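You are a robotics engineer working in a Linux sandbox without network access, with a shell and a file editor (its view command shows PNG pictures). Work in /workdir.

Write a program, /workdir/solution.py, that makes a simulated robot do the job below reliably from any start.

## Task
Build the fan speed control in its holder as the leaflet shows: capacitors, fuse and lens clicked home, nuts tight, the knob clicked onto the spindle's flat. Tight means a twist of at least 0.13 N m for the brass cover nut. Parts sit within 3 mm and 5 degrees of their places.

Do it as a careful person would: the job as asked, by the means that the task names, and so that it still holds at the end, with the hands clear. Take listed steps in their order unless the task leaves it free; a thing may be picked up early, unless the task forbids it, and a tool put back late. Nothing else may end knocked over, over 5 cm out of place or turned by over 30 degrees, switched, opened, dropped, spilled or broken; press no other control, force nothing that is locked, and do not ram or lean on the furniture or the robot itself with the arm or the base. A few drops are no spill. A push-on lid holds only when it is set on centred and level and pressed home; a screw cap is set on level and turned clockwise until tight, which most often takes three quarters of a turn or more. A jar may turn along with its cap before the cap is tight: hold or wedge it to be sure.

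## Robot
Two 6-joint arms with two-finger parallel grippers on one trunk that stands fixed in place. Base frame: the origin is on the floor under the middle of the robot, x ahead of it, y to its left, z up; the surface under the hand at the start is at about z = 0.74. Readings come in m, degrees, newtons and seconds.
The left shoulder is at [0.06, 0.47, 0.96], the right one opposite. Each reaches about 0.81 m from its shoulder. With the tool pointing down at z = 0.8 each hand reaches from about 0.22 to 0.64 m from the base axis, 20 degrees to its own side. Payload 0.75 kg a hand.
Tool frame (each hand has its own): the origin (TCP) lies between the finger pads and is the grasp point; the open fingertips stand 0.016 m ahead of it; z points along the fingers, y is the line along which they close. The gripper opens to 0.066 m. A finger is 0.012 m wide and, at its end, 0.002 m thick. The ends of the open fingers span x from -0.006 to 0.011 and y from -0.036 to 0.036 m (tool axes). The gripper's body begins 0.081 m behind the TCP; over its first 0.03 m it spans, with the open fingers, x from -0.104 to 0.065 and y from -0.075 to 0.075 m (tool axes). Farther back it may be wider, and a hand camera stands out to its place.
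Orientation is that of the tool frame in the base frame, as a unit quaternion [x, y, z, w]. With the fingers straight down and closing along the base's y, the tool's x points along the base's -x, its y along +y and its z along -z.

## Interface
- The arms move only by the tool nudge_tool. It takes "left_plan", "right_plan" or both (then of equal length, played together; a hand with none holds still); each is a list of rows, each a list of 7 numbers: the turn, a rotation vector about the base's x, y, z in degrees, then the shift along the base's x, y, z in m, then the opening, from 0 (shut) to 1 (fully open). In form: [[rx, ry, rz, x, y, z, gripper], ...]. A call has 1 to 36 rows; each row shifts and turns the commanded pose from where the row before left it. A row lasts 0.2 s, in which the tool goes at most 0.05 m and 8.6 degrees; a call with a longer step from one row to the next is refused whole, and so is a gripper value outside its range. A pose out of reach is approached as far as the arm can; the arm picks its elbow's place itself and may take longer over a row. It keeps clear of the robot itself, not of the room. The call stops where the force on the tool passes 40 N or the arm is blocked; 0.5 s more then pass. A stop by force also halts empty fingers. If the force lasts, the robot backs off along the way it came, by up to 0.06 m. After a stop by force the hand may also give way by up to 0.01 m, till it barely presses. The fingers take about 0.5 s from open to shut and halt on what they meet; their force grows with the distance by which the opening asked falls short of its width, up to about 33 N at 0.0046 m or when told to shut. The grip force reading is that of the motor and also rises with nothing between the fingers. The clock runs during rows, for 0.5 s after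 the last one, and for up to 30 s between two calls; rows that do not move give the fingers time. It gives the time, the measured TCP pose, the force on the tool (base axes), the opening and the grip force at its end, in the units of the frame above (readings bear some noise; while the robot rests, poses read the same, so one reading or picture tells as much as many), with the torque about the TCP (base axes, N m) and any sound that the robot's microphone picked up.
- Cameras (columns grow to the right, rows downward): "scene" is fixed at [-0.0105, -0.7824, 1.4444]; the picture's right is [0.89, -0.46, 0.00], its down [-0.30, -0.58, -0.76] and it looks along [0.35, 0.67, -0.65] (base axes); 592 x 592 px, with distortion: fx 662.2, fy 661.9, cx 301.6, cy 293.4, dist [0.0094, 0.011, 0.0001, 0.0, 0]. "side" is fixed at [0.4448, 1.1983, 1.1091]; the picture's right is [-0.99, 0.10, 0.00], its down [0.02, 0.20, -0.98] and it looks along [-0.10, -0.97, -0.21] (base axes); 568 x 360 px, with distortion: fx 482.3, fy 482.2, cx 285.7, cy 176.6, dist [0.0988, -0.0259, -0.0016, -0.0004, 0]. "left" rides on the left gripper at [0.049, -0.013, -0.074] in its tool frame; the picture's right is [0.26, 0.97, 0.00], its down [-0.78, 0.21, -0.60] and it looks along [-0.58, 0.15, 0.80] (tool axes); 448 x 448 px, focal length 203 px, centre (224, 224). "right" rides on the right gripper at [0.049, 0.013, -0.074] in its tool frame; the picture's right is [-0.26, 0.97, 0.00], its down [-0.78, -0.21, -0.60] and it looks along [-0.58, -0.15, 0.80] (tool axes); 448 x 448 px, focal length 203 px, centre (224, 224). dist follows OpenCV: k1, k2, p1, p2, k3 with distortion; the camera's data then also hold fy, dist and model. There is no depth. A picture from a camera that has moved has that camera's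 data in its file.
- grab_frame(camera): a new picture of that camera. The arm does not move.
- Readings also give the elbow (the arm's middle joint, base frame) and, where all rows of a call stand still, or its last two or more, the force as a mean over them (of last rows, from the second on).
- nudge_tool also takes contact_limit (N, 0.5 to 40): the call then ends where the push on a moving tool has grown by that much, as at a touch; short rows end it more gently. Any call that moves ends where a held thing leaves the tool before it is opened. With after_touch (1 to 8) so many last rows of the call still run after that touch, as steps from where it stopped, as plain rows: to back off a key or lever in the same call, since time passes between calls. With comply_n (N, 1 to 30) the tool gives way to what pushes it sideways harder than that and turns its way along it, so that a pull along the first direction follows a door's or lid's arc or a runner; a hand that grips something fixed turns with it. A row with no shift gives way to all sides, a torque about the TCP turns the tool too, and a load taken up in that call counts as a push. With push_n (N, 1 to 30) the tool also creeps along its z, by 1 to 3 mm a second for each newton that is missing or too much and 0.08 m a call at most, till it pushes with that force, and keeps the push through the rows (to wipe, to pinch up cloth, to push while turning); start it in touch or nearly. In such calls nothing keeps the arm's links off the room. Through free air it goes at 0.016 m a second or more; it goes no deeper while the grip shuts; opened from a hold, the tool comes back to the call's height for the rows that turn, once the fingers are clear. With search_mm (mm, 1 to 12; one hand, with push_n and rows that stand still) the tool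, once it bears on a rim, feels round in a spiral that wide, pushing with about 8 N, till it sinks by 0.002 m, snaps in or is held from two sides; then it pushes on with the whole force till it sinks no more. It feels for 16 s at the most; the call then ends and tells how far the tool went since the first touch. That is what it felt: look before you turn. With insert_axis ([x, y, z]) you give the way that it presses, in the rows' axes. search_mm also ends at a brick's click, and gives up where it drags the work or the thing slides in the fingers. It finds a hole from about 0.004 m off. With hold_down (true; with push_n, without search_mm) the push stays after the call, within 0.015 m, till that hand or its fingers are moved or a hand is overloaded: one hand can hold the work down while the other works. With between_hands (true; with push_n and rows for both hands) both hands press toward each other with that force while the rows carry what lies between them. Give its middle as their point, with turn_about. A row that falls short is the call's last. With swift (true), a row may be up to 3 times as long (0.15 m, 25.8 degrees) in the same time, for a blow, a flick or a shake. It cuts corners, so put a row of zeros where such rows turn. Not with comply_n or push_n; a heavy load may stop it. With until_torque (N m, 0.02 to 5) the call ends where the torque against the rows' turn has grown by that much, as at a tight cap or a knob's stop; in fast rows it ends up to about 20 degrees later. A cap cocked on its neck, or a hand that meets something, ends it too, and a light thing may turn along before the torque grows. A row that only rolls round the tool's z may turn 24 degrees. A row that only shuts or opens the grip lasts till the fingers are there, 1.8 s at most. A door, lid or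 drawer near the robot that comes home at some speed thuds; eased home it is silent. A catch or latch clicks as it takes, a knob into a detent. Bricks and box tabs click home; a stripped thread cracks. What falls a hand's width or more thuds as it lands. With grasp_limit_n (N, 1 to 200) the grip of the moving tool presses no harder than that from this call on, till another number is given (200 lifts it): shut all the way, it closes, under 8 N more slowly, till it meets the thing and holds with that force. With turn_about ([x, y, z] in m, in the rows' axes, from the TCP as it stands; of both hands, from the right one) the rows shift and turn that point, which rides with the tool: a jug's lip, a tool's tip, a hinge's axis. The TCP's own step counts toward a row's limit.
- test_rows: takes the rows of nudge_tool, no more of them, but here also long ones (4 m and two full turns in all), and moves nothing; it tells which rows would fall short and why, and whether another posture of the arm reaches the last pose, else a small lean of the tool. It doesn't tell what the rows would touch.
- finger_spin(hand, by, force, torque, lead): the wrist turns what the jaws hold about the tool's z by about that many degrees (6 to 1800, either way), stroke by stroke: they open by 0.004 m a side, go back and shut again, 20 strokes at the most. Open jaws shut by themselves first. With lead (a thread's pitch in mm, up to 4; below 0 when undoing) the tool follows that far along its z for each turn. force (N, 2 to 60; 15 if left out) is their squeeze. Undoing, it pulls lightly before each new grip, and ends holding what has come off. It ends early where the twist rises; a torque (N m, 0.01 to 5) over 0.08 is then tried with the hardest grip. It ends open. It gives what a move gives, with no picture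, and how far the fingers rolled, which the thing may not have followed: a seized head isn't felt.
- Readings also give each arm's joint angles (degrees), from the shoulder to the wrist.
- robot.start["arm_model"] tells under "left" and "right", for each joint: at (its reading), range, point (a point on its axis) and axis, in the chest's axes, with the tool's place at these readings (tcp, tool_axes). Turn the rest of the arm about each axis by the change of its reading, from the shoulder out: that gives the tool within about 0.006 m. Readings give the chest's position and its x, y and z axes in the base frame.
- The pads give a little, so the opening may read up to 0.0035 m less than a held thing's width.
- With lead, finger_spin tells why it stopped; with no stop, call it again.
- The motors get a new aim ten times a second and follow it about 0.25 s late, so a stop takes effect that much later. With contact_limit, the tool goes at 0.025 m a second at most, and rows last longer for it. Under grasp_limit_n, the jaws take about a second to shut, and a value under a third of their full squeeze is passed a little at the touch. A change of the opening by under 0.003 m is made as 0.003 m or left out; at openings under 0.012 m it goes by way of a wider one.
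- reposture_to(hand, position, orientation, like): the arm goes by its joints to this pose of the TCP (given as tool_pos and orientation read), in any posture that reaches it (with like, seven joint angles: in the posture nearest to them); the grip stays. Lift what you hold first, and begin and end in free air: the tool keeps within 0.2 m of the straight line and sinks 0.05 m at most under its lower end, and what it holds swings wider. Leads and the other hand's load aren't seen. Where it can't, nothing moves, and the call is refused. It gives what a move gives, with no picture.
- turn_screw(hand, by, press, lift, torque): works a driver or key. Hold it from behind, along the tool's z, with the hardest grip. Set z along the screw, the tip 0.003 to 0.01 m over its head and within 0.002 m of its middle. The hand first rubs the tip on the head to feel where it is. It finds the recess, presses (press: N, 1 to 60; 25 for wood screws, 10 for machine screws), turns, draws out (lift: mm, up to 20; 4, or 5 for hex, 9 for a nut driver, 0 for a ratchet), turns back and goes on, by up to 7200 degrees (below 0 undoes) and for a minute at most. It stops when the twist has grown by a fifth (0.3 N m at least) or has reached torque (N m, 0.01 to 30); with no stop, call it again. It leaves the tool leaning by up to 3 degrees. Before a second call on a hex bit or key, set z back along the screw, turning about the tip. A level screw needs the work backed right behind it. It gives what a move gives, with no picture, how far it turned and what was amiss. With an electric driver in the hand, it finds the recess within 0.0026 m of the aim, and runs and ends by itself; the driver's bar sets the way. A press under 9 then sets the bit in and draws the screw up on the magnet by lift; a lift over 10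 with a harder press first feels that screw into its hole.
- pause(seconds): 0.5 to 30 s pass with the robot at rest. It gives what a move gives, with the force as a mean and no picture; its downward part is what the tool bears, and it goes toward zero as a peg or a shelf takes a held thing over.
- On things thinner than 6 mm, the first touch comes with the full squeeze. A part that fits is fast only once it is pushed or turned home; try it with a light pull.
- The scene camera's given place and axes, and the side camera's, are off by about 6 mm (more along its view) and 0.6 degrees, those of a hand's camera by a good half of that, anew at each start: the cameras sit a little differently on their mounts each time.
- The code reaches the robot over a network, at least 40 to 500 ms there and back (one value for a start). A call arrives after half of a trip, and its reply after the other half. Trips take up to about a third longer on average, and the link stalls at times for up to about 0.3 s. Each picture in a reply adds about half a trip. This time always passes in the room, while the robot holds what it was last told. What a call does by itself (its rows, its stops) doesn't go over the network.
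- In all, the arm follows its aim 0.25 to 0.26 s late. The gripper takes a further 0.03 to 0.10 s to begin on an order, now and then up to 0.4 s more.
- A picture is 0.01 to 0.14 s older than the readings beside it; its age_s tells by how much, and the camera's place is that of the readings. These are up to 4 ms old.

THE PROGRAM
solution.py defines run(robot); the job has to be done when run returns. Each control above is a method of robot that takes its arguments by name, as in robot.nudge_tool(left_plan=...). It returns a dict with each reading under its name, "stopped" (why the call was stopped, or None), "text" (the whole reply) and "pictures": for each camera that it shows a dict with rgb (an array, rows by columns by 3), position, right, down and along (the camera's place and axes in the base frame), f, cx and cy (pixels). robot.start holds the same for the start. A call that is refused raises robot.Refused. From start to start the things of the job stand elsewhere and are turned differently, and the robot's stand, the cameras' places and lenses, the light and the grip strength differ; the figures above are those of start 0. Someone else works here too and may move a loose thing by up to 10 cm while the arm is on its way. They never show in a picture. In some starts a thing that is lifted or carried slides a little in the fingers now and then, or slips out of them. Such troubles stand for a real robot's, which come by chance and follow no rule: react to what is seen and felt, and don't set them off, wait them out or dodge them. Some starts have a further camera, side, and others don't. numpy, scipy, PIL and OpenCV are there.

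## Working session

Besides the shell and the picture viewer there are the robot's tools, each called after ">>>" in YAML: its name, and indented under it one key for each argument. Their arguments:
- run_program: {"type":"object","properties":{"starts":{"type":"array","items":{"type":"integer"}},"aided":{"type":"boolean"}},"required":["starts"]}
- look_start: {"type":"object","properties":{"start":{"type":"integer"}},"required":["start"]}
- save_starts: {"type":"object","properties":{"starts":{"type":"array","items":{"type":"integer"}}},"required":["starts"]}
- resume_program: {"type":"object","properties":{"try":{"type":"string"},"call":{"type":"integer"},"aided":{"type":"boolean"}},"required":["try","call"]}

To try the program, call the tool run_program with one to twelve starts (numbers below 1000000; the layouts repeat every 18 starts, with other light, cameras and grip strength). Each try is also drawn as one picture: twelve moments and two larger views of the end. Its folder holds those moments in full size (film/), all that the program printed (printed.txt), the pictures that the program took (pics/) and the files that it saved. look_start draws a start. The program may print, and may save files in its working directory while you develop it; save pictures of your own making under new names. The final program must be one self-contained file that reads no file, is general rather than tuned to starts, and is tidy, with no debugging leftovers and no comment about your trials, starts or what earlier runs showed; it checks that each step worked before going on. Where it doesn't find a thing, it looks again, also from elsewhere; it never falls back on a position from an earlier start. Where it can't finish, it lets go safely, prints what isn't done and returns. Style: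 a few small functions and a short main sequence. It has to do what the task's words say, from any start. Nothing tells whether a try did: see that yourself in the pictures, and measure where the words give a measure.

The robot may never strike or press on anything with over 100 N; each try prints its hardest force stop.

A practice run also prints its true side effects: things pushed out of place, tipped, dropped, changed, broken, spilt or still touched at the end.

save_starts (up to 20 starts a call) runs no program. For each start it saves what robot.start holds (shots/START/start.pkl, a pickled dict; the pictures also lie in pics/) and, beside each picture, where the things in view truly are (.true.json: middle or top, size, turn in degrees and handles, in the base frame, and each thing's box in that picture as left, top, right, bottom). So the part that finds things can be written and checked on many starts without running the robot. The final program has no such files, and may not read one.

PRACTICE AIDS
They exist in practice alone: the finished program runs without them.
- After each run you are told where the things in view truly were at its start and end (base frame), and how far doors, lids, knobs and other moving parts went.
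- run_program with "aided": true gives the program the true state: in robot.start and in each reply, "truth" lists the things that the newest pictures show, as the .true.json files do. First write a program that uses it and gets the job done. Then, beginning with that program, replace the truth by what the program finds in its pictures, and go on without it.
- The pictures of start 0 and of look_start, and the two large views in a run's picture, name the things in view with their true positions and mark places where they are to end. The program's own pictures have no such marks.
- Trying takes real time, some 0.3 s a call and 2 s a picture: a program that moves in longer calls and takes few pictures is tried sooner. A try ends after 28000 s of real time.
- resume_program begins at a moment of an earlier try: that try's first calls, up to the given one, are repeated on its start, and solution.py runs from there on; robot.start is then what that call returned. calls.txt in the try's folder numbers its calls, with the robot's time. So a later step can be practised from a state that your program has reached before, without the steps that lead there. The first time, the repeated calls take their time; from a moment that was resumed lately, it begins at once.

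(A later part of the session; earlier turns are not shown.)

```bash
cd /workdir && cat src/vision.py
```

```text
# ---------------------------------------------------------------- pictures

BARE, TABLE, WOOD, BROWN, BOARD, RED, YELLOW, BLUE, WHITE, BRASS, STEEL, BLACK, CREAM, FINGER, BACKDROP = range(-1, 14)
FAMILIES = (WHITE, STEEL, CREAM, BLACK, BARE), (YELLOW, BRASS), (RED,), (BLUE,), (WOOD,), (BLACK, BROWN)
# paint: colour (log red/green, log green/blue), its least and greatest share, its spread, and the
# darkest and lightest log brightness beside the table's
PAINTS = {TABLE: ((-.21, .09), .85, 1.25, .04, -1.1, .5), WOOD: ((.16, .25), .8, 1.2, .04, -.7, .6),
          BROWN: ((.17, .02), .65, 1.35, .045, -1., -.1), BOARD: ((-.55, .24), .7, 1.15, .07, -.9, .3),
          RED: ((.8, .03), .5, 1.7, .12, -.9, .7), YELLOW: ((.16, .83), .62, 1.6, .1, -.6, .8),
          BLUE: ((-.38, -.47), .45, 1.5, .11, -1., .6), WHITE: ((-.04, -.05), 0, 2.5, .045, -.05, 1.),
          BRASS: ((.2, .58), .76, 1.7, .08, -.9, .7), STEEL: ((.03, .05), -1, 2, .06, -.8, .5),
          BLACK: ((-.04, -.08), 0, 1.5, .06, -3., -.42), CREAM: ((.01, .09), .7, 1.5, .05, -.25, .8),
          FINGER: ((-.03, -.05), 0, 2, .06, -3., -.3), BACKDROP: ((0, -.03), -2, 2.5, .045, -.3, 1.)}
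PAIRS = np.array([[1., -1, 0], [0, 1, -1]]).T
Fit = namedtuple('Fit', 'pose information share length')


class View:
    """A hand camera's picture, with the camera's pose and the things that may hide others in it."""

    def __init__(self, picture, camera, fingers, table_colour):
        self.rgb = picture['rgb'].astype(np.float32)
        self.focal, self.centre = picture['f'], np.array([picture['cx'], picture['cy']]) - .5
        self.camera, self.fingers, self.maps = camera, fingers, {}
        self.expect([])
        logs = np.log(cv2.GaussianBlur(self.rgb, (0, 0), .7) + 12)
        colour = np.dstack([logs @ PAIRS, logs.max(2)]).astype(np.float32)
        self.table_colour = table_colour
        if table_colour is None:
            green = (colour[..., 0] < -.05) & (colour[..., 1] > .05) & (colour[..., 1] - colour[..., 0] > .22)
            self.table_colour = np.median(colour[green], 0) if green.any() else np.r_[PAINTS[TABLE][0], 5]
        for tolerance in (.09, .05):
            table = np.linalg.norm(colour[..., :2] - self.table_colour[:2], axis=2) < tolerance
            if table.mean() > .03:
                self.table_colour = np.r_[np.median(colour[table, :2], 0), np.percentile(colour[table, 2], 65)]
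        self.colour = colour - (self.table_colour - [*PAINTS[TABLE][0], 0]).astype(np.float32)

    def project(self, points):
        local = (points - self.camera[:3, 3]) @ self.camera[:3, :3]
        return local[..., :2] / np.maximum(local[..., 2:], 1e-3) * self.focal + self.centre

    def rays(self, pixels):
        return unit(np.c_[(pixels - self.centre) / self.focal, np.ones(len(pixels))]) @ self.camera[:3, :3].T

    def inside(self, pixels, border=3):
        return (np.abs(pixels - self.centre) < self.centre - border).all(-1)

    def expect(self, things, beyond=TABLE):
        """Note which known things the picture should show, besides the fingers, and what lies beyond them."""
        self.hiders = self.fingers + list(things)
        size = self.rgb.shape[0]
        grid = np.stack(np.meshgrid(*[np.arange(1.5, size, 4)] * 2), -1)
        depth, paint = cast(self.hiders, self.camera[:3, 3], self.rays(grid.reshape(-1, 2)))
        self.expected = np.where(np.isfinite(depth), paint, beyond).reshape(grid.shape[:2])

    def unexplained(self, paint):
        """0 where a finger, the backdrop or a known thing of about this paint should be, else 1."""
        alike = [FINGER, BACKDROP] + [other for family in FAMILIES if paint in family for other in family]
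        known = cv2.dilate(np.float32(np.isin(self.expected, alike)), np.ones((3, 3)))
        return 1 - cv2.resize(known, self.rgb.shape[:2], interpolation=cv2.INTER_NEAREST)

    def strangeness(self):
        """How unlike each pixel is to what should be there, from 0 to 1."""
        spread_out = lambda mask: cv2.resize(cv2.dilate(np.float32(mask), np.ones((3, 3))), self.rgb.shape[:2])
        return 1 - np.max([spread_out(self.expected == paint) * (np.sqrt(self.likeness(paint)) if paint in PAINTS else 1)
                           for paint in np.unique(self.expected)], 0)

    def likeness(self, paint):
        """How much each pixel looks like the paint, from 0 to 1."""
        if paint not in self.maps:
            hue, least, most, spread, darkest, lightest = PAINTS[paint]
            hue, light = np.float32(hue), self.colour[..., 2]
            share = np.clip(self.colour[..., :2] @ hue / (hue @ hue), least, most)
            off = ((self.colour[..., :2] - share[..., None] * hue) ** 2).sum(2) / spread ** 2
            self.maps[paint] = np.exp(-.5 * (off + ((light - light.clip(darkest, lightest)) / .15) ** 2))
        return self.maps[paint]


def sample(image, pixels):
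    pixels = pixels.astype(np.float32)
    return cv2.remap(image, pixels[..., 0], pixels[..., 1], cv2.INTER_LINEAR, borderMode=cv2.BORDER_REPLICATE)


def seen_edges(view, shape, T):
    """The shape's edge points in sight: place, pixel, tangent in pixels and the paints on both sides."""
    eye = view.camera[:3, 3]
    edges = shape.edges[shape.outline(apply(inverse(T), eye))]
    points = apply(T, edges[:, 0])
    pixels = view.project(points)
    keep = view.inside(pixels)
    points, pixels = points[keep], pixels[keep]
    tangents = view.project(points + edges[keep, 1] @ T[:3, :3].T) - pixels
    across = 1.2 * unit(tangents) @ [[0, 1], [-1, 0]]
    rays = view.rays(np.concatenate([pixels, pixels - across, pixels + across]))
    own_depth, own_paint = (a.reshape(3, -1) for a in cast([(shape, T)], eye, rays))
    depth, paint = (a.reshape(3, -1) for a in cast(view.hiders, eye, rays))
    distance = np.linalg.norm(points - eye, axis=1)
    keep = (own_depth[0] > distance - .3 * MM) & (depth.min(0) > distance - .5 * MM) & (paint != FINGER).all(0)
    paints = np.where(own_depth < depth, own_paint, paint)[1:]
    return points[keep], pixels[keep], tangents[keep], paints[:, keep]


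def edge_candidates(view, pixels, tangents, paints, reach):
    """For each edge point the three likeliest offsets of the edge in the picture, with their scores."""
    along = unit(tangents)[:, None]
    steps = np.arange(-np.ceil(reach) - 2, np.ceil(reach) + 2.1, .5)
    lines = pixels[:, None] + steps[:, None] * (along @ [[0, 1], [-1, 0]])
    profile = sum(sample(view.rgb, lines + k * along) for k in (-.8, 0, .8)) / 3
    change = np.linalg.norm(profile[:, 5:-1] - profile[:, 1:-5] + profile[:, 4:-2] - profile[:, 2:-4], axis=2)
    change /= np.sqrt(profile[:, 3:-3].mean(2) + 20)
    looks = np.zeros(paints.shape + steps.shape)
    for paint in np.unique(paints[paints >= 0]):
        rows = (paints == paint).any(0)
        like = sample(view.likeness(paint), lines[rows])
        for side in (0, 1):
            mine, theirs = paints[side, rows, None], paints[1 - side, rows, None]
            backing = (mine <= WOOD) & (theirs == paint) & (mine != paint)
            looks[side, rows] = np.maximum(looks[side, rows], (mine == paint) * like + backing * (1 - .8 * like) * np.where(mine < 0, 1, .7))
    before, peak, after = change[:, :-2], change[:, 1:-1], change[:, 2:]
    score = ((peak >= before) & (peak > after)) * peak ** 2 / (peak ** 2 + 9)
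    score = score * (.25 + .75 * looks[0, :, :-8]) * (.25 + .75 * looks[1, :, 8:])
    offset = steps[4:-4] + .25 * (before - after) / np.minimum(before - 2 * peak + after, -1e-6)
    best = np.argsort(-score, axis=1)[:, :3]
    return np.take_along_axis(offset, best, 1), np.take_along_axis(score, best, 1)


def edge_terms(view, shape, T, reach):
    """How each edge point moves across itself with the pose, where it may lie, and its weight."""
    points, pixels, tangents, paints = seen_edges(view, shape, T)
    if len(points) == 0:
        return np.zeros((0, 6)), np.zeros((0, 3)), np.zeros((0, 3)), np.zeros(0)
    across = unit(tangents) @ [[0, 1], [-1, 0]]
    slope = np.stack([((view.project(points + 1e-6 * e) - pixels) * across).sum(1) for e in np.eye(3)], 1) * 1e6
    slope = np.c_[slope, np.cross(points - T[:3, 3], slope)]
    weight = np.minimum(np.linalg.norm(tangents, axis=1) / 3, 1)
    return (slope, *edge_candidates(view, pixels, tangents, paints, reach), weight)


def spread(shifts, turns, frame=np.eye(4)):
    """Information matrix of a pose that is known to so many mm and degrees along the frame's axes."""
    sigma = np.r_[np.ones(3) * shifts * MM, np.radians(np.ones(3) * turns)]
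    axes = np.kron(np.eye(2), frame[:3, :3])
    return axes @ np.diag(sigma ** -2.) @ axes.T


def refine(views, shape, T, prior, reaches=(5, 3, 2, 1.5), centre=None):
    """Fit the pose to the edges in the views. Gives the pose, its information, the share of edges found and their length."""
    centre = T if centre is None else centre
    shapes = shape if isinstance(shape, list) else [shape] * len(views)
    for reach in reaches:
        terms = [edge_terms(view, seen, T, reach) for view, seen in zip(views, shapes)]
        slope, offset, score, weight = (np.concatenate(part) for part in zip(*terms))
        step, pull = np.zeros(6), prior @ step_between(T, centre)
        for sigma in np.geomspace(reach / 1.5, max(reach / 4, .45), 5):
            belief = score * np.exp(-.5 * ((offset - (slope @ step)[:, None]) / sigma) ** 2)
            belief /= belief.sum(1, keepdims=True) + .08
            found = weight * belief.sum(1)
            information = slope.T @ (slope * found[:, None])
            step = np.linalg.solve(information + prior, slope.T @ (weight * (belief * offset).sum(1)) + pull)
        T = nudged(T, step)
    return Fit(T, information, found.sum() / (weight.sum() + 2), weight.sum())
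```

```bash
cd /workdir && cat src/models.py src/parts.py
```

```text
# ---------------------------------------------------------------- the hand, the base and the parts

def finger_shape(side, margin=0.):
    m = margin
    blade = [(x, y, 15.5 + m) for x in (8.25 + m, -1.4 - m) for y in (.1 - m, 2.5 + m)]
    blade += [(19 + m, 4.6 - m, -35), (19 + m, 23 + m, -35), (-24.4 - m, 6.3 - m, -50), (-24.4 - m, 25 + m, -50)]
    knuckle = [(x, y, z) for y in (5 - m, 30 + m) for x, z in
               ((18, -34), (28 + m, -46), (29 + m, -55), (22, -81), (-20, -81), (-26 - m, -55), (-23, -50))]
    return Shape([Solid(np.multiply(corners, (1, side, 1)), FINGER) for corners in (blade, knuckle)])


def fingers_at(tool, width, shapes):
    return [(shape, tool @ shift(side * width / 2 * Y)) for shape, side in zip(shapes, (-1, 1))]


def pad(x, y, half_x, half_y, paint):
    return block((x - half_x, x + half_x), (y - half_y, y + half_y), (-.1, .04), paint)


def base_shape():
    solids = [block((-54.8, 54.8), (-84.7, 84.7), (-7, 0), BROWN, 2.5), block((-43.5, 45), (7.1, 81.1), (-.1, .02), BOARD),
              pad(28.5, 42, 8.2, 18.2, BLUE), pad(0, 42, 7.2, 16.2, YELLOW), pad(-28.5, 42, 6.7, 14.2, RED),
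              pad(0, 71, 17.5, 7.1, WHITE), rod(6.4, (0, 10), BRASS, (0, -38)), rod(2.25, (0, 7), STEEL, (-18.7, -38), 12)]
    for side in (-1, 1):
        sockets = ((28.5, 42 + 12 * side), (0, 42 + 10 * side), (-28.5, 42 + 8 * side), (11 * side, 71))
        solids += [rod(4.05, (0, 7), BRASS, at, 16) for at in sockets]
        solids += [rod(2.15, (0, 36.5), STEEL, (43.6 * side, 8), 12),
                   lathe([(2.45, 36.5), (2.45, 48.5), (1.5, 50.5)], STEEL, (43.6 * side, 8), 12)]
    return Shape(solids)


def holder_shape():
    solids = [block((-67.5, 67.5), (-97.8, 97.8), (-19, -7), WOOD, 2.5)]
    for side in (-1, 1):
        solids += [block((55.5 * side, 67.5 * side), (-44.7, 44.7), (-7, -2.2), WOOD, 2.5),
                   block((-29.7, 29.7), (85.5 * side, 97.8 * side), (-7, -2.2), WOOD, 2.5)]
    return Shape(solids)


FINGERS = [finger_shape(side) for side in (-1, 1)]
FINGER_MASKS = [finger_shape(side, 1.) for side in (-1, 1)]
BASE, HOLDER = base_shape(), holder_shape()
FIXTURE = Shape(BASE.solids + HOLDER.solids)
TRAY = Shape([block((-75, 75), (-120, 120), (-12, 0), WOOD, 3), block((34, 49), (-13, 112), (0, 8), WOOD, 3),
              block((20, 63), (-54, -38.5), (0, 8), WOOD, 3), block((34, 46), (-99, -87), (0, 10), BARE, 50)]
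             + [rod(2, (0, 10), STEEL, (-43, y), 8) for y in (14, 54, 94)])
LEAFLET, ANY_LEAFLET = (Shape([Solid([(x, y, z) for y in (-half, half) for x, z in ((0, 0), (121, 0), (121, 295))], BACKDROP, 6)])
                        for half in (210, 340))
LEAFLET_FOOT = Shape([block((0, 40), (-210, 210), (0, 2), BACKDROP, 99), block((-14, 40), (-240, 240), (0, 1), TABLE, 99)])
HAND_BODY = Shape([block(x, y, z, FINGER, 50) for x, y, z in (
    ((-106, -58), (-25, 25), (-140, -81)), ((-60, -15), (-25, 25), (-140, -95)), ((-24, 24), (-75, 75), (-102, -81)),
    ((-30, 30), (-42, 42), (-150, -95)), ((20, 66), (-28, 28), (-110, -74)))] + [rod(42, (-235, -140), FINGER, sides=8)])
STAND = Shape([block((-200, 188), (-650, 650), (700, 838), BACKDROP, 500)])


# ---------------------------------------------------------------- the parts, their places and ways to hold them

FINGERTIP = np.array([3.4, 0, 15.5]) * MM
UP, FLAT, DOWN = turn(X, [0, 90, 180])


def pinches(centre, axes, width, depths, cost=0., fitting=True):
    """Grasps that close along the axes round the centre, from all sides: (tool pose, width, cost, good for fitting)."""
    rows = []
    for axis, pitch, flip, depth in product(axes, np.arange(0, 360, 7.5), (0, 180), depths):
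        across = np.cross(axis, Z) if abs(axis[2]) < .5 else X
        frame = pose(np.c_[across, axis, np.cross(across, axis)], np.multiply(centre, MM))
        tool = frame @ turn(Y, pitch) @ turn(Z, flip) @ shift(depth * MM * Z - FINGERTIP)
        rows.append((tool, width * MM, cost + .1 * (depths[-1] - depth), fitting))
    return rows


def level_axes(angles):
    return [turn(Z, angle)[:3, 0] for angle in angles]


class Part:
    """place: its pose on the base. twins: how many turns about z look alike. entry: mm above its place at which it
    first meets the rest. slack: mm above its place at which it may be let go. clicks: whether it must click home.
    wiggle: degrees by which to feel for its key, for each mm of feeling sideways. stops: in which of its ways to rest it may be put down.
    lines: thin features that tell how it is turned."""

    def __init__(self, name, solids, place, twins, rests, grasps, entry, slack=2.5, clicks=False, wiggle=0, stops=(0,), lines=()):
        self.name, self.shape, self.place, self.clicks = name, Shape(solids), place, clicks
        self.entry, self.slack, self.wiggle, self.round = entry * MM, slack * MM, wiggle, twins > 2
        self.twins, self.rests, self.all_grasps = turn(Z, np.arange(twins) * 360 / twins), rests, grasps
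        self.paint, self.stops, self.lines = solids[0].paint, [rests[k] for k in stops], np.array(lines) * MM
        if self.round and len(solids) == 1:
            self.twins = np.r_[self.twins, self.twins @ shift(2 * self.shape.middle) @ DOWN]
        self.pointed = len(lines) == 1
        self.look_alikes = turn(Z, np.arange(0, 360, 15)) if self.pointed else self.twins

    @cached_property
    def grasps(self):
        """Tool poses, widths, costs and fitness for fitting of the grasps in which only the pads touch the part."""
        tools, widths, costs, fitting = (np.array(column) for column in zip(*self.all_grasps))
        points = apply(inverse(tools), np.r_[self.shape.skin_points, self.shape.corners])
        gaps = []
        for finger, side in zip(FINGERS, (-1, 1)):
            opened = side * (widths[:, None, None] / 2 + 3 * MM) * Y
            gaps += [finger.distance(points - opened, 3 * MM).min(1),
                     self.shape.distance(apply(tools, finger.corners + opened), 3 * MM).min(1)]
        gap = np.min(gaps, 0) / MM
        free = (HAND_BODY.distance(points).min(1) > 4 * MM) & (gap > 1.5)
        return tools[free], widths[free], (costs + 1.2 * (2.8 - gap).clip(0))[free], fitting[free]

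    def resting(self, rest, position):
        """Its pose when it rests in this way with its middle above the position."""
        centred = rest @ shift(-self.shape.middle)
        return shift(position - apply(centred, self.shape.corners)[:, 2].min() * Z) @ centred


def at(x, y, z, yaw=0):
    return shift(np.array([x, y, z]) * MM) @ turn(Z, yaw)


def plug_body(paint, width, depth, height, span):
    return [block((-width / 2, width / 2), (-depth / 2, depth / 2), (0, height), paint)] + [
        lathe([(.95, 0), (.95, -5), (.5, -6)], STEEL, (x, 0), 8) for x in (-span / 2, span / 2)]


def pin_lines(span):
    return [((x, 0, -1.8), (x, 0, -5.2)) for x in (-span / 2, span / 2)]


def capacitor(colour, paint, width, depth, height, span, x):
    low, high, depths = (0, 0, 7.5), (0, 0, height - 6), (0, 2)
    grasps = pinches(low, [X], width, depths) + pinches(high, [X], width, depths, .7)
    grasps += pinches(low, [Y], depth, (0, 2, 4.5), -.3) + pinches(high, [Y], depth, (0, 2, 4.5))
    grasps += sum((pinches((off, 0, height / 2), [Z], height, depths, .7, False) for off in (-4, -2, 0, 2, 4)), [])
    return Part(f'{colour} capacitor', plug_body(paint, width, depth, height, span), at(x, 42, 7, 90), 2,
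                [FLAT, turn(Y, 90), DOWN], grasps, 6, clicks=True, stops=(0, 1), lines=pin_lines(span))


def fuse():
    solids = plug_body(WHITE, 33.7, 12.4, 8.8, 22) + [block((-12.8, 12.8), (-3.8, 3.8), (8.8, 20.9), WHITE)]
    grasps = pinches((0, 0, 5), [X], 33.7, (0, 2)) + pinches((0, 0, 15.5), [X], 25.6, (0, 2), .8)
    grasps += pinches((0, 0, 15.5), [Y], 7.6, (0, 2, 4)) + pinches((0, 0, 10), [Z], 20.9, (0, 2), .7, False)
    return Part('fuse', solids, at(0, 71, 7), 2, [FLAT, turn(Y, 90), DOWN], grasps, 6, clicks=True, lines=pin_lines(22))


def disc():
    top = (8.3, 8.43)
    solids = [rod(28.1, (0, 8.4), WHITE, sides=40), rod(6.5, top, BARE), rod(2.4, top, BARE, (-19, 0), 12)]
    solids += [rod(3.64, (8.3, 8.7), BRASS, 19 * axis[:2], 16) for axis in level_axes(range(-80, 81, 40))]
    return Part('contact disc', solids, at(0, -38, 0), 1, [UP], pinches((0, 0, 5), level_axes(range(0, 180, 10)), 56.2, (0, 2)), 10, wiggle=2)


def spindle():
    solids = [rod(7.9, (8.7, 15.9), BLACK), rod(2.9, (0, 8.7), STEEL, sides=16), rod(2.9, (15.9, 58.5), STEEL, sides=16),
              block((7.4, 22.5), (-3.1, 3.1), (10, 11), BRASS)]
    axes = level_axes(range(0, 180, 15))
    return Part('spindle', solids, at(0, -38, 1.3), 1, [UP] + [turn(X, 96) @ turn(Z, roll) for roll in (-10, 190)],
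                pinches((0, 0, 28), axes, 5.8, (2, 7)), 8.7, stops=(1, 2))


def spring():
    return Part('spring', [rod(6.2, (0, 15.6), STEEL)], at(0, -38, 17.2), 24, [UP, FLAT],
                pinches((0, 0, 8.5), [X], 12.6, (2, 4.5)) + pinches((0, 0, 7.8), [Z], 15.6, (2, 4.5), .5, False), 42.6, 20)


def cover():
    solids = [block((-55, 55), (-85, 85), (0, 37.8), CREAM, 3), rod(26.8, (37.8, 45.8), CREAM, (0, -38), 40),
              rod(3.3, (45.7, 45.83), BARE, (0, -38), 16),
              lathe([(4.1, 37.8), (4.1, 44.3), (2.8, 46.3)], CREAM, (16, 52), 16)]
    solids += [rod(2.8, (37.7, 37.83), BARE, (x, 8), 16) for x in (-44, 44)]
    grasps = sum((pinches((0, -38, height), level_axes([90 + off]), 53.6, [1], abs(off) / 30 + (height - 41) / 4)
                  for off in range(-30, 31, 10) for height in (41.5, 42.5, 43.5, 44.5)), [])
    return Part('cover', solids, at(0, 0, 0), 1, [UP], grasps, 24)


def nut(name, x):
    solids = [lathe([(8, 11.6), (8.8, 12.6), (8.8, 23), (8, 24)], BRASS), rod(5.45, (0, 11.6), BRASS),
              rod(2.8, (-.03, .1), BARE, sides=12)]
    grasps = pinches((0, 0, 18), [X], 17.6, (2, 4.5, 7)) + pinches((0, 0, 12), [Z], 24, (2, 4.5), .5, False)
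    return Part(name, solids, at(x, 8, 37.8), 24, [FLAT, DOWN, UP], grasps, 12.7, 7)


def lens():
    solids = [lathe([(7.9, 0), (7.9, 10.1), (5.1, 13.7)], RED), rod(4, (-.03, .1), BARE, sides=12)]
    return Part('lens', solids, at(16, 52, 37.8), 24, [UP, FLAT, DOWN],
                pinches((0, 0, 6.5), [X], 15.8, (0, 2, 4.5)), 8.5, clicks=True)


def knob():
    solids = [lathe([(15.7, 0), (15.7, 15), (13.7, 17.7)], BLACK, sides=32), block((3, 13.7), (-1.3, 1.3), (17.6, 17.9), WHITE)]
    grasps = pinches((0, 0, 8), level_axes(range(0, 180, 10)), 31.4, (2, 5))
    return Part('knob', solids, at(0, -38, 47), 1, [UP], grasps, 13, clicks=True, wiggle=3.5, lines=[((4.5, 0, 17.9), (12, 0, 17.9))])


PLUGS = [capacitor('blue', BLUE, 33.6, 13.5, 23.7, 24, 28.5), capacitor('yellow', YELLOW, 29.8, 11.4, 20.9, 20, 0),
         capacitor('red', RED, 25.7, 10.4, 17.7, 16, -28.5), fuse()]
NUTS = [nut('near nut', -44), nut('far nut', 44)]
PARTS = [*PLUGS, disc(), spindle(), spring(), cover(), *NUTS, lens(), knob()]
```

```bash
cd /workdir && cat src/arm.py src/room.py
```

```text
# ---------------------------------------------------------------- one arm: readings, calibration and moves

FULL_WIDTH = .0659
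# Degrees by which a joint's command must lead it: against sag, and against friction in the way it moves.
SAG, SAG_PER_LOAD = np.array([0, -.14, 0, 0, .05, 0]), np.array([0, -.135, -.165, -.9, -.85, 0])
FRICTION, FRICTION_PER_LOAD = np.array([.26, .09, .05, .25, .2, .4]), np.array([0, .087, .12, 0, 0, 0])
USUAL_LAG = np.array([.3, .25, .35, .6, .5, .9])
COMPLIANCE = np.array([1.3, .22, .25, .6, .6, 4.])  # degrees for each N m
# Likely size of each calibration term: joint offsets, shoulder shift, camera shift and camera turn.
CALIBRATION_SPREAD = np.r_[1, 1, 1, 3.5, 3, 3, [8 * MM] * 3, [.6 * MM] * 3, [.004] * 3]


class Setback(Exception):
    """A step did not work."""


class Arm:
    def __init__(self, robot, side):
        self.robot, self.side, self.sign = robot, side, 1 if side == 'left' else -1
        self.shoulder = np.add(robot.start['arm_model'][side]['point'][1], robot.start['chest position'])
        self.calibration, self.sightings = np.zeros(15), []
        self.opening, self.load, self.table_colour, self.heard = FULL_WIDTH, None, None, ''
        self.read(robot.start)
        self.aim, self.ways = self.q, np.ones(6)
        self.mount = inverse(self.reported) @ camera_pose(robot.start['pictures'][side])

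    def read(self, reply):
        """Take in a reply; the joint angles are sharpened by the finer readings of the tool's pose."""
        get = lambda name: np.array(reply[f'{self.side}_{name}'], float)
        self.reported = pose(Rotation.from_quat(get('orientation')).as_matrix(), get('tool_pos'))
        q = get('joint angles')[[0, 1, 3, 4, 5, 6]] * [-self.sign, 1, 1, -self.sign, 1, -self.sign]
        weight = np.repeat([1 / (.06 * MM), 1 / .0008], 3)
        slope = np.radians(jacobian(self.shoulder, q)) * weight[:, None]
        miss = step_between(chain(self.shoulder, q)[6], self.reported) * weight
        self.q = q + np.linalg.solve(slope.T @ slope + np.eye(6) / .04 ** 2, slope.T @ miss)
        self.width, self.force, self.torque = float(get('gripper_width')), get('force'), get('torque')
        self.heard += reply.get('heard', '')
        self.trouble = reply['stopped'] or next((key for key in reply if 'out of reach' in key or 'leant on' in key), None)

    def frames(self, q, calibration=None):
        terms = self.calibration if calibration is None else calibration
        return chain(self.shoulder + terms[6:9], q + terms[:6])

    @property
    def tool(self):
        return self.frames(self.q)[6]

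    def camera(self, q, calibration=None):
        terms = self.calibration if calibration is None else calibration
        return self.frames(q, terms)[6] @ nudged(self.mount, terms[9:])

    def joints(self, T):
        return joints_for(self.shoulder + self.calibration[6:9], T) - self.calibration[:6]

    @property
    def clicked(self):
        """Whether something has snapped home since the last grasp."""
        return 'snap' in self.heard

    @property
    def load_swings(self):
        """Whether the load is large enough to turn in the fingers by its own weight."""
        return self.load is not None and self.load[0].radii.max() > .06

    def levelled(self, path):
        """The path with the load kept as level as the joints allow."""
        tools = self.frames(path)[6]
        ups = (tools @ self.load[1])[:, :3, 2]
        ramp = np.linspace(0, 8, len(path))[:, None]
        upright = Rotation.from_rotvec(np.cross(ups, Z) * np.minimum(ramp, ramp[::-1]).clip(0, 1)).as_matrix()
        return self.joints(pose(upright @ tools[:, :3, :3], tools[:, :3, 3])).clip(JOINT_LOW, JOINT_HIGH)

    def recalibrate(self, base, base_spread):
        """Fit the calibration to all sightings of the base; gives the base's pose, corrected within its spread."""
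        q, seen, trust = (np.array(part) for part in zip(*self.sightings))
        roots = np.swapaxes(np.linalg.cholesky(trust), 1, 2)
        placed = lambda scaled: base @ shift(np.r_[scaled[15:17], 0] * base_spread) @ turn(Z, scaled[17] * base_spread * 300)

        def misses(scaled):
            steps = step_between(placed(scaled), self.camera(q, scaled[:15] * CALIBRATION_SPREAD) @ seen)
            errors = (roots @ steps[..., None])[..., 0]
            return np.r_[(errors / (1 + (errors ** 2).sum(1, keepdims=True) / 25) ** .25).ravel(), scaled]

        best = least_squares(misses, np.r_[self.calibration / CALIBRATION_SPREAD, 0, 0, 0]).x
        self.calibration = best[:15] * CALIBRATION_SPREAD
        return placed(best)

    def look(self):
        reply = self.robot.grab_frame(camera=self.side)
        self.heard += reply.get('heard', '')
        fingers = fingers_at(self.tool, self.width, FINGER_MASKS)
        view = View(reply['pictures'][self.side], self.camera(self.q), fingers, self.table_colour)
        self.table_colour = view.table_colour
        return view

    def lead(self, q, ways):
        """How far the command must lead the joints at q while they move in the given ways."""
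        load = gravity_load(self.shoulder, q)
        return SAG + SAG_PER_LOAD * load + ways * (FRICTION + FRICTION_PER_LOAD * np.abs(load))

    def command(self, aims, **options):
        """Send the joint commands as rows of tool steps."""
        aims = cut_into_rows(self.shoulder, self.aim, cut_into_rows(self.shoulder, self.aim, np.clip(aims, *JOINT_STOPS)))
        for first in range(0, len(aims), 36):
            batch = np.array([self.aim, *aims[first:first + 36]])
            poses = chain(self.shoulder, batch)[6]
            steps = step_between(poses[:-1], poses[1:])
            rows = np.c_[np.degrees(steps[:, 3:]), steps[:, :3], np.full(len(steps), self.opening / FULL_WIDTH)]
            self.read(self.robot.nudge_tool(**{f'{self.side}_plan': rows.tolist()}, **options))
            self.aim = batch[-1]
            if self.trouble:
                self.aim = self.q
                raise Setback(f'the {self.side} arm met with trouble: {self.trouble}')

    def follow(self, path, speed=1., free=True):
        """Pass through the joint angles of the path, slowing toward its end. The robot's own idea of the commanded
        pose drifts under load, so an unusual lag of a free hand at the end is put down to that."""
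        points = np.array([self.q, *path])
        lengths = np.r_[0, np.cumsum(row_lengths(self.shoulder, points))] / speed
        count = int(lengths[-1] * 1.3 + 2)
        shares = np.sin(np.linspace(0, np.pi / 2, count + 1)[1:] * .8) / np.sin(np.pi * .4)
        rows = np.array([np.interp(shares * lengths[-1], lengths + np.arange(len(points)) * 1e-9, joint)
                         for joint in points.T]).T
        rows[-1], ways, turning_point = points[-1], [], self.q
        for q in rows:
            moved = np.abs(q - turning_point) > .04
            self.ways = np.where(moved, np.sign(q - turning_point), self.ways)
            turning_point = np.where(moved, q, turning_point)
            ways.append(self.ways)
        aims = rows + self.lead(rows, np.array(ways))
        self.command([*aims, aims[-1]])
        if free:
            lag = rows[-1] - self.q
            self.aim = self.aim - lag + lag.clip(-USUAL_LAG, USUAL_LAG)

    def line_to(self, T):
        """Joint angles along the straight way from here to the tool pose T."""
        start, step = self.tool, step_between(self.tool, T)
        count = int(max(np.linalg.norm(step[:3]) / (8 * MM), np.linalg.norm(step[3:]) / .08)) + 1
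        return self.joints(np.array([nudged(start, step * (k + 1) / count) for k in range(count)]))

    def glide(self, T, speed=.3):
        self.follow(self.line_to(T), speed)

    def slope(self, point):
        """Shift of a point of the tool, and its turn, for each radian of each joint."""
        slope = jacobian(self.shoulder, self.q + self.calibration[:6])
        slope[:3] -= cross_matrix(self.tool[:3, :3] @ point) @ slope[3:]
        return slope

    def grip(self, width, **options):
        self.opening = np.clip(width, 0, FULL_WIDTH)
        self.command([self.aim] * 3, **options)

    def twist(self, doubtful):
        """The torque about the vertical; from several readings if the first one is over the doubtful value."""
        twists = [self.torque[2]]
        for _ in range(2 * (twists[0] > doubtful)):
            self.read(self.robot.pause(seconds=.5))
            twists.append(self.torque[2])
        return np.mean(twists)


class Stroke:
    """A short way straight down to a tool pose. Gone again it ends much alike, despite the joints' friction,
    so the aim can be corrected by what a point of the tool missed."""

    LENGTH = 11 * MM

    def __init__(self, arm, T, point):
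        self.arm, self.point, self.end = arm, point, shift(3.5 * MM * Z) @ T
        self.q, self.depth = arm.joints(self.end), None
        line = self.offsets([-self.LENGTH])[0]
        self.out = np.copysign(np.maximum(np.abs(line), [0, 0, 0, .7, .7, 0]), line)
        self.out[np.abs(self.out) < .25] = 0
        arm.follow([*arm.line_to(shift(self.LENGTH * Z) @ self.end)[:-1], self.q + self.out], .3)

    def offsets(self, depths):
        return self.arm.joints(shift(-np.outer(depths, Z)) @ self.end) - self.arm.joints(self.end)

    def aims(self, offsets, way):
        self.arm.ways = np.where(self.out, way * np.sign(self.out), self.arm.ways)
        return self.q + offsets + self.arm.lead(self.q, self.arm.ways)

    def go(self, depth=0., force=0.):
        """Draw back, unless already there, and come in; then on by the depth, and press with the force."""
        rows = []
        if self.depth is not None:
            rows += list(self.aims(self.offsets(np.arange(self.depth, 0, -3 * MM)), 1)) if self.depth else []
            rows += list(self.aims(np.outer([.3, .7, 1, 1], self.out), 1))
        rows += list(self.aims(np.outer([.75, .52, .33, .18, .07, 0], self.out), -1))
        self.depth = 0.
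        self.press(depth, force, rows)

    def press(self, depth, force, rows=()):
        """From where the last stroke ended go on to this depth, and bring the downward force to this one."""
        push = -COMPLIANCE * force * self.arm.slope(self.point)[2]
        if rows:
            rows = [*rows, *self.aims(self.offsets(np.linspace(0, depth, int(depth / MM) + 2)[1:]), -1)]
            rows += list(rows[-1] + np.outer([.3, .6, 1], push)) if force else []
        else:
            rows = list(np.linspace(self.arm.aim, self.aims(self.offsets([depth]), -1)[0] + push, 6)[1:])
        self.depth = depth
        self.arm.command(rows + rows[-1:] * 2)

    def miss(self, T):
        return step_between(self.arm.tool @ shift(self.point), T @ shift(self.point))

    def correct(self, step):
        """Move the aim by this step; joints that take no part in the stroke move only if they must."""
        weight = np.repeat([1 / (.15 * MM), 1 / .01], 3)
        slope, cost = np.radians(self.arm.slope(self.point)) * weight[:, None], np.where(self.out, .3, 4.)
        for _ in range(2):
            move = np.linalg.solve(slope.T @ slope + np.diag(cost ** 2), slope.T @ (step * weight))
            stuck = (self.out == 0) & (np.abs(move) < .2)
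            cost[stuck] = 1e3
        self.arm.ways = np.where((self.out == 0) & ~stuck, np.sign(move), self.arm.ways)
        self.q = self.q + move

    def reach(self, T, within, tries=5):
        """Repeat the stroke till the point ends within so many mm of where the pose T has it."""
        for k in range(tries):
            self.go()
            miss = self.miss(T)
            report('stroke', mmdeg(miss))
            near = np.linalg.norm(miss[:3] / within) < MM and np.linalg.norm(miss[3:]) < .025
            self.correct(miss * (.4 if near else .7 if k else .95))
            if near:
                break


def row_lengths(shoulder, points):
    """How many rows at full speed each step between the joint angles takes."""
    poses = chain(shoulder, points)[6]
    steps = step_between(poses[:-1], poses[1:])
    return np.max([np.linalg.norm(steps[:, :3], axis=1) / .04, np.linalg.norm(steps[:, 3:], axis=1) / .13,
                   np.abs(np.diff(points, axis=0)).max(1) / 9], axis=0)


def cut_into_rows(shoulder, start, aims):
    points = np.array([start, *aims])
    counts = (row_lengths(shoulder, points) / 1.05).astype(int) + 1
    return np.concatenate([np.linspace(a, b, n + 1)[1:] for a, b, n in zip(points, points[1:], counts)])


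def camera_pose(picture):
    left, _, right = np.linalg.svd(np.transpose([picture[axis] for axis in ('right', 'down', 'along')]))
    return pose(left @ right, picture['position'])


# ---------------------------------------------------------------- what stands where, and ways round it

TABLE_Z, BASE_Z, TRAY_Z = .74, .7595, .752
FINGER_SKINS = [np.r_[Shape(finger.solids[:1]).skin(3.5), Shape(finger.solids[1:]).skin(8)] for finger in FINGERS]
BODY_SKIN = HAND_BODY.skin(13)
UNEXPLORED = Shape([block((0, 1000), (-1000, 1000), (0, 75), TABLE, 500)])
WALL = Shape([block((121, 300), (-900, 900), (0, 900), BACKDROP, 500)])


class Room:
    def __init__(self, robot):
        self.arms = [Arm(robot, 'right'), Arm(robot, 'left')]
        self.things, self.inland = {'stand': (STAND, np.eye(4))}, None
        self.fitted, self.screwed, self.failed_grasps = set(), set(), {part.name: [] for part in PARTS}

    def pose_of(self, name):
        return self.things[name][1]

    @contextmanager
    def careful(self):
        """Keep well above the table while it isn't known what stands on it."""
        self.things['unexplored'] = (UNEXPLORED, shift(TABLE_Z * Z))
        try:
            yield
        finally:
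            del self.things['unexplored']

    @contextmanager
    def trying(self, part, grasp):
        """Remember the grasp if what is done with it fails."""
        try:
            yield
        except Setback:
            self.failed_grasps[part.name].append(grasp)
            raise

    def prepare(self, views, *left_out):
        """Tell the views which things they should show, except those left out."""
        for view in views:
            things = [thing for name, thing in self.things.items() if name not in left_out + ('unexplored',)]
            view.expect(things, BACKDROP if 'table' in self.things else TABLE)
        return views

    def clearance(self, arm, q, width, load=None, ignore=(), far=.025):
        """Least distance, up to far, from the hand, its forearm and its load to all else, for each set of joints."""
        frames = arm.frames(np.atleast_2d(q))
        skins = [skin + side * width / 2 * Y for skin, side in zip(FINGER_SKINS, (-1, 1))] + [BODY_SKIN]
        local = np.concatenate(skins + ([apply(load[1], load[0].skin_points)] if load else []))
        forearm = apply(frames[2], np.outer([.15, .2, .25, .3], Z))
        points = np.concatenate([apply(frames[6], local), forearm], 1).reshape(-1, 3)
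        slack = np.tile(np.r_[np.interp(-local[:, 2], [.02, .08], [0, 3 * MM]), [.035] * 4], len(forearm))
        distance, floor = np.minimum(points[:, 2] - TABLE_Z - slack, far), points[:, 2] - slack - far
        for name, (shape, T) in self.things.items():
            if name not in ignore and name != 'table':
                corners = apply(T, shape.corners)
                near = np.flatnonzero(floor < corners[:, 2].max())
                for k, (low, high) in enumerate(zip(corners.min(0)[:2], corners.max(0))):
                    near = near[np.abs(points[near, k] - (low + high) / 2) < (high - low) / 2 + slack[near] + far]
                gaps = shape.distance(apply(inverse(T), points[near]), slack[near] + far) - slack[near]
                distance[near] = np.minimum(distance[near], gaps)
        return distance.reshape(len(forearm), -1).min(1)

    def route(self, arm, goal, ignore=()):
        """Joint angles that lead to the goal clear of everything, or None."""
        check = lambda q: self.clearance(arm, q, arm.opening if arm.load is None else arm.width, arm.load, ignore)
        ends = np.array([arm.q, goal])
        if (goal != goal.clip(*JOINT_STOPS)).any():
            return None
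        end_room, end_points = check(ends), arm.frames(ends)[6][:, :3, 3]
        lifts = sorted(product((0, 7, 15, 28, 45), repeat=2), key=sum)
        for lift, tuck in [(lift, tuck) for tuck in (0, .5, 1) for lift in lifts]:
            vias = ends - np.outer(lift, np.eye(6)[1])
            vias[:, 1:3] += tuck * ([-15, 115] - vias[:, 1:3])
            corners = np.array([ends[0], *vias, ends[1]])
            path = np.concatenate([np.linspace(a, b, int(n * 4) + 2)[1:] for a, b, n in
                                   zip(corners, corners[1:], row_lengths(arm.shoulder, corners))])
            if arm.load_swings:
                path = arm.levelled(path)
                if np.abs(np.diff(path, axis=0)).max() > 15:
                    continue
            away = np.linalg.norm(arm.frames(path)[6][:, None, :3, 3] - end_points, axis=2)
            needed = np.minimum((end_room - 2 * MM + .2 * away).min(1), 14 * MM)
            if (check(path[::4]) >= needed[::4]).all() and (check(path) >= needed).all():
                return path
        return None

    def travel(self, arm, goal, ignore=()):
        path = self.route(arm, goal, ignore)
        if path is None:
            raise Setback(f'no free way for the {arm.side} arm')
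        arm.follow(path, 1. if arm.load is None else .45 if arm.load_swings else .7)

    def park(self, arm):
        self.travel(arm, arm.joints(hand_pose([.26, .42 * arm.sign, 1.02], -15 * arm.sign)))

    def take_turn(self, arm):
        """Clear the other arm out of the way."""
        other = self.arms[arm is self.arms[0]]
        if other.tool[1, 3] * other.sign < .38 or other.tool[2, 3] < .98:
            self.park(other)


def strain(q):
    """How near joint angles come to their limits; infinite beyond them."""
    margin = np.minimum(q - JOINT_LOW, JOINT_HIGH - q)
    return np.where(margin.min(-1) > 0, np.exp(-margin.clip(0) / 10).sum(-1), np.inf)
```

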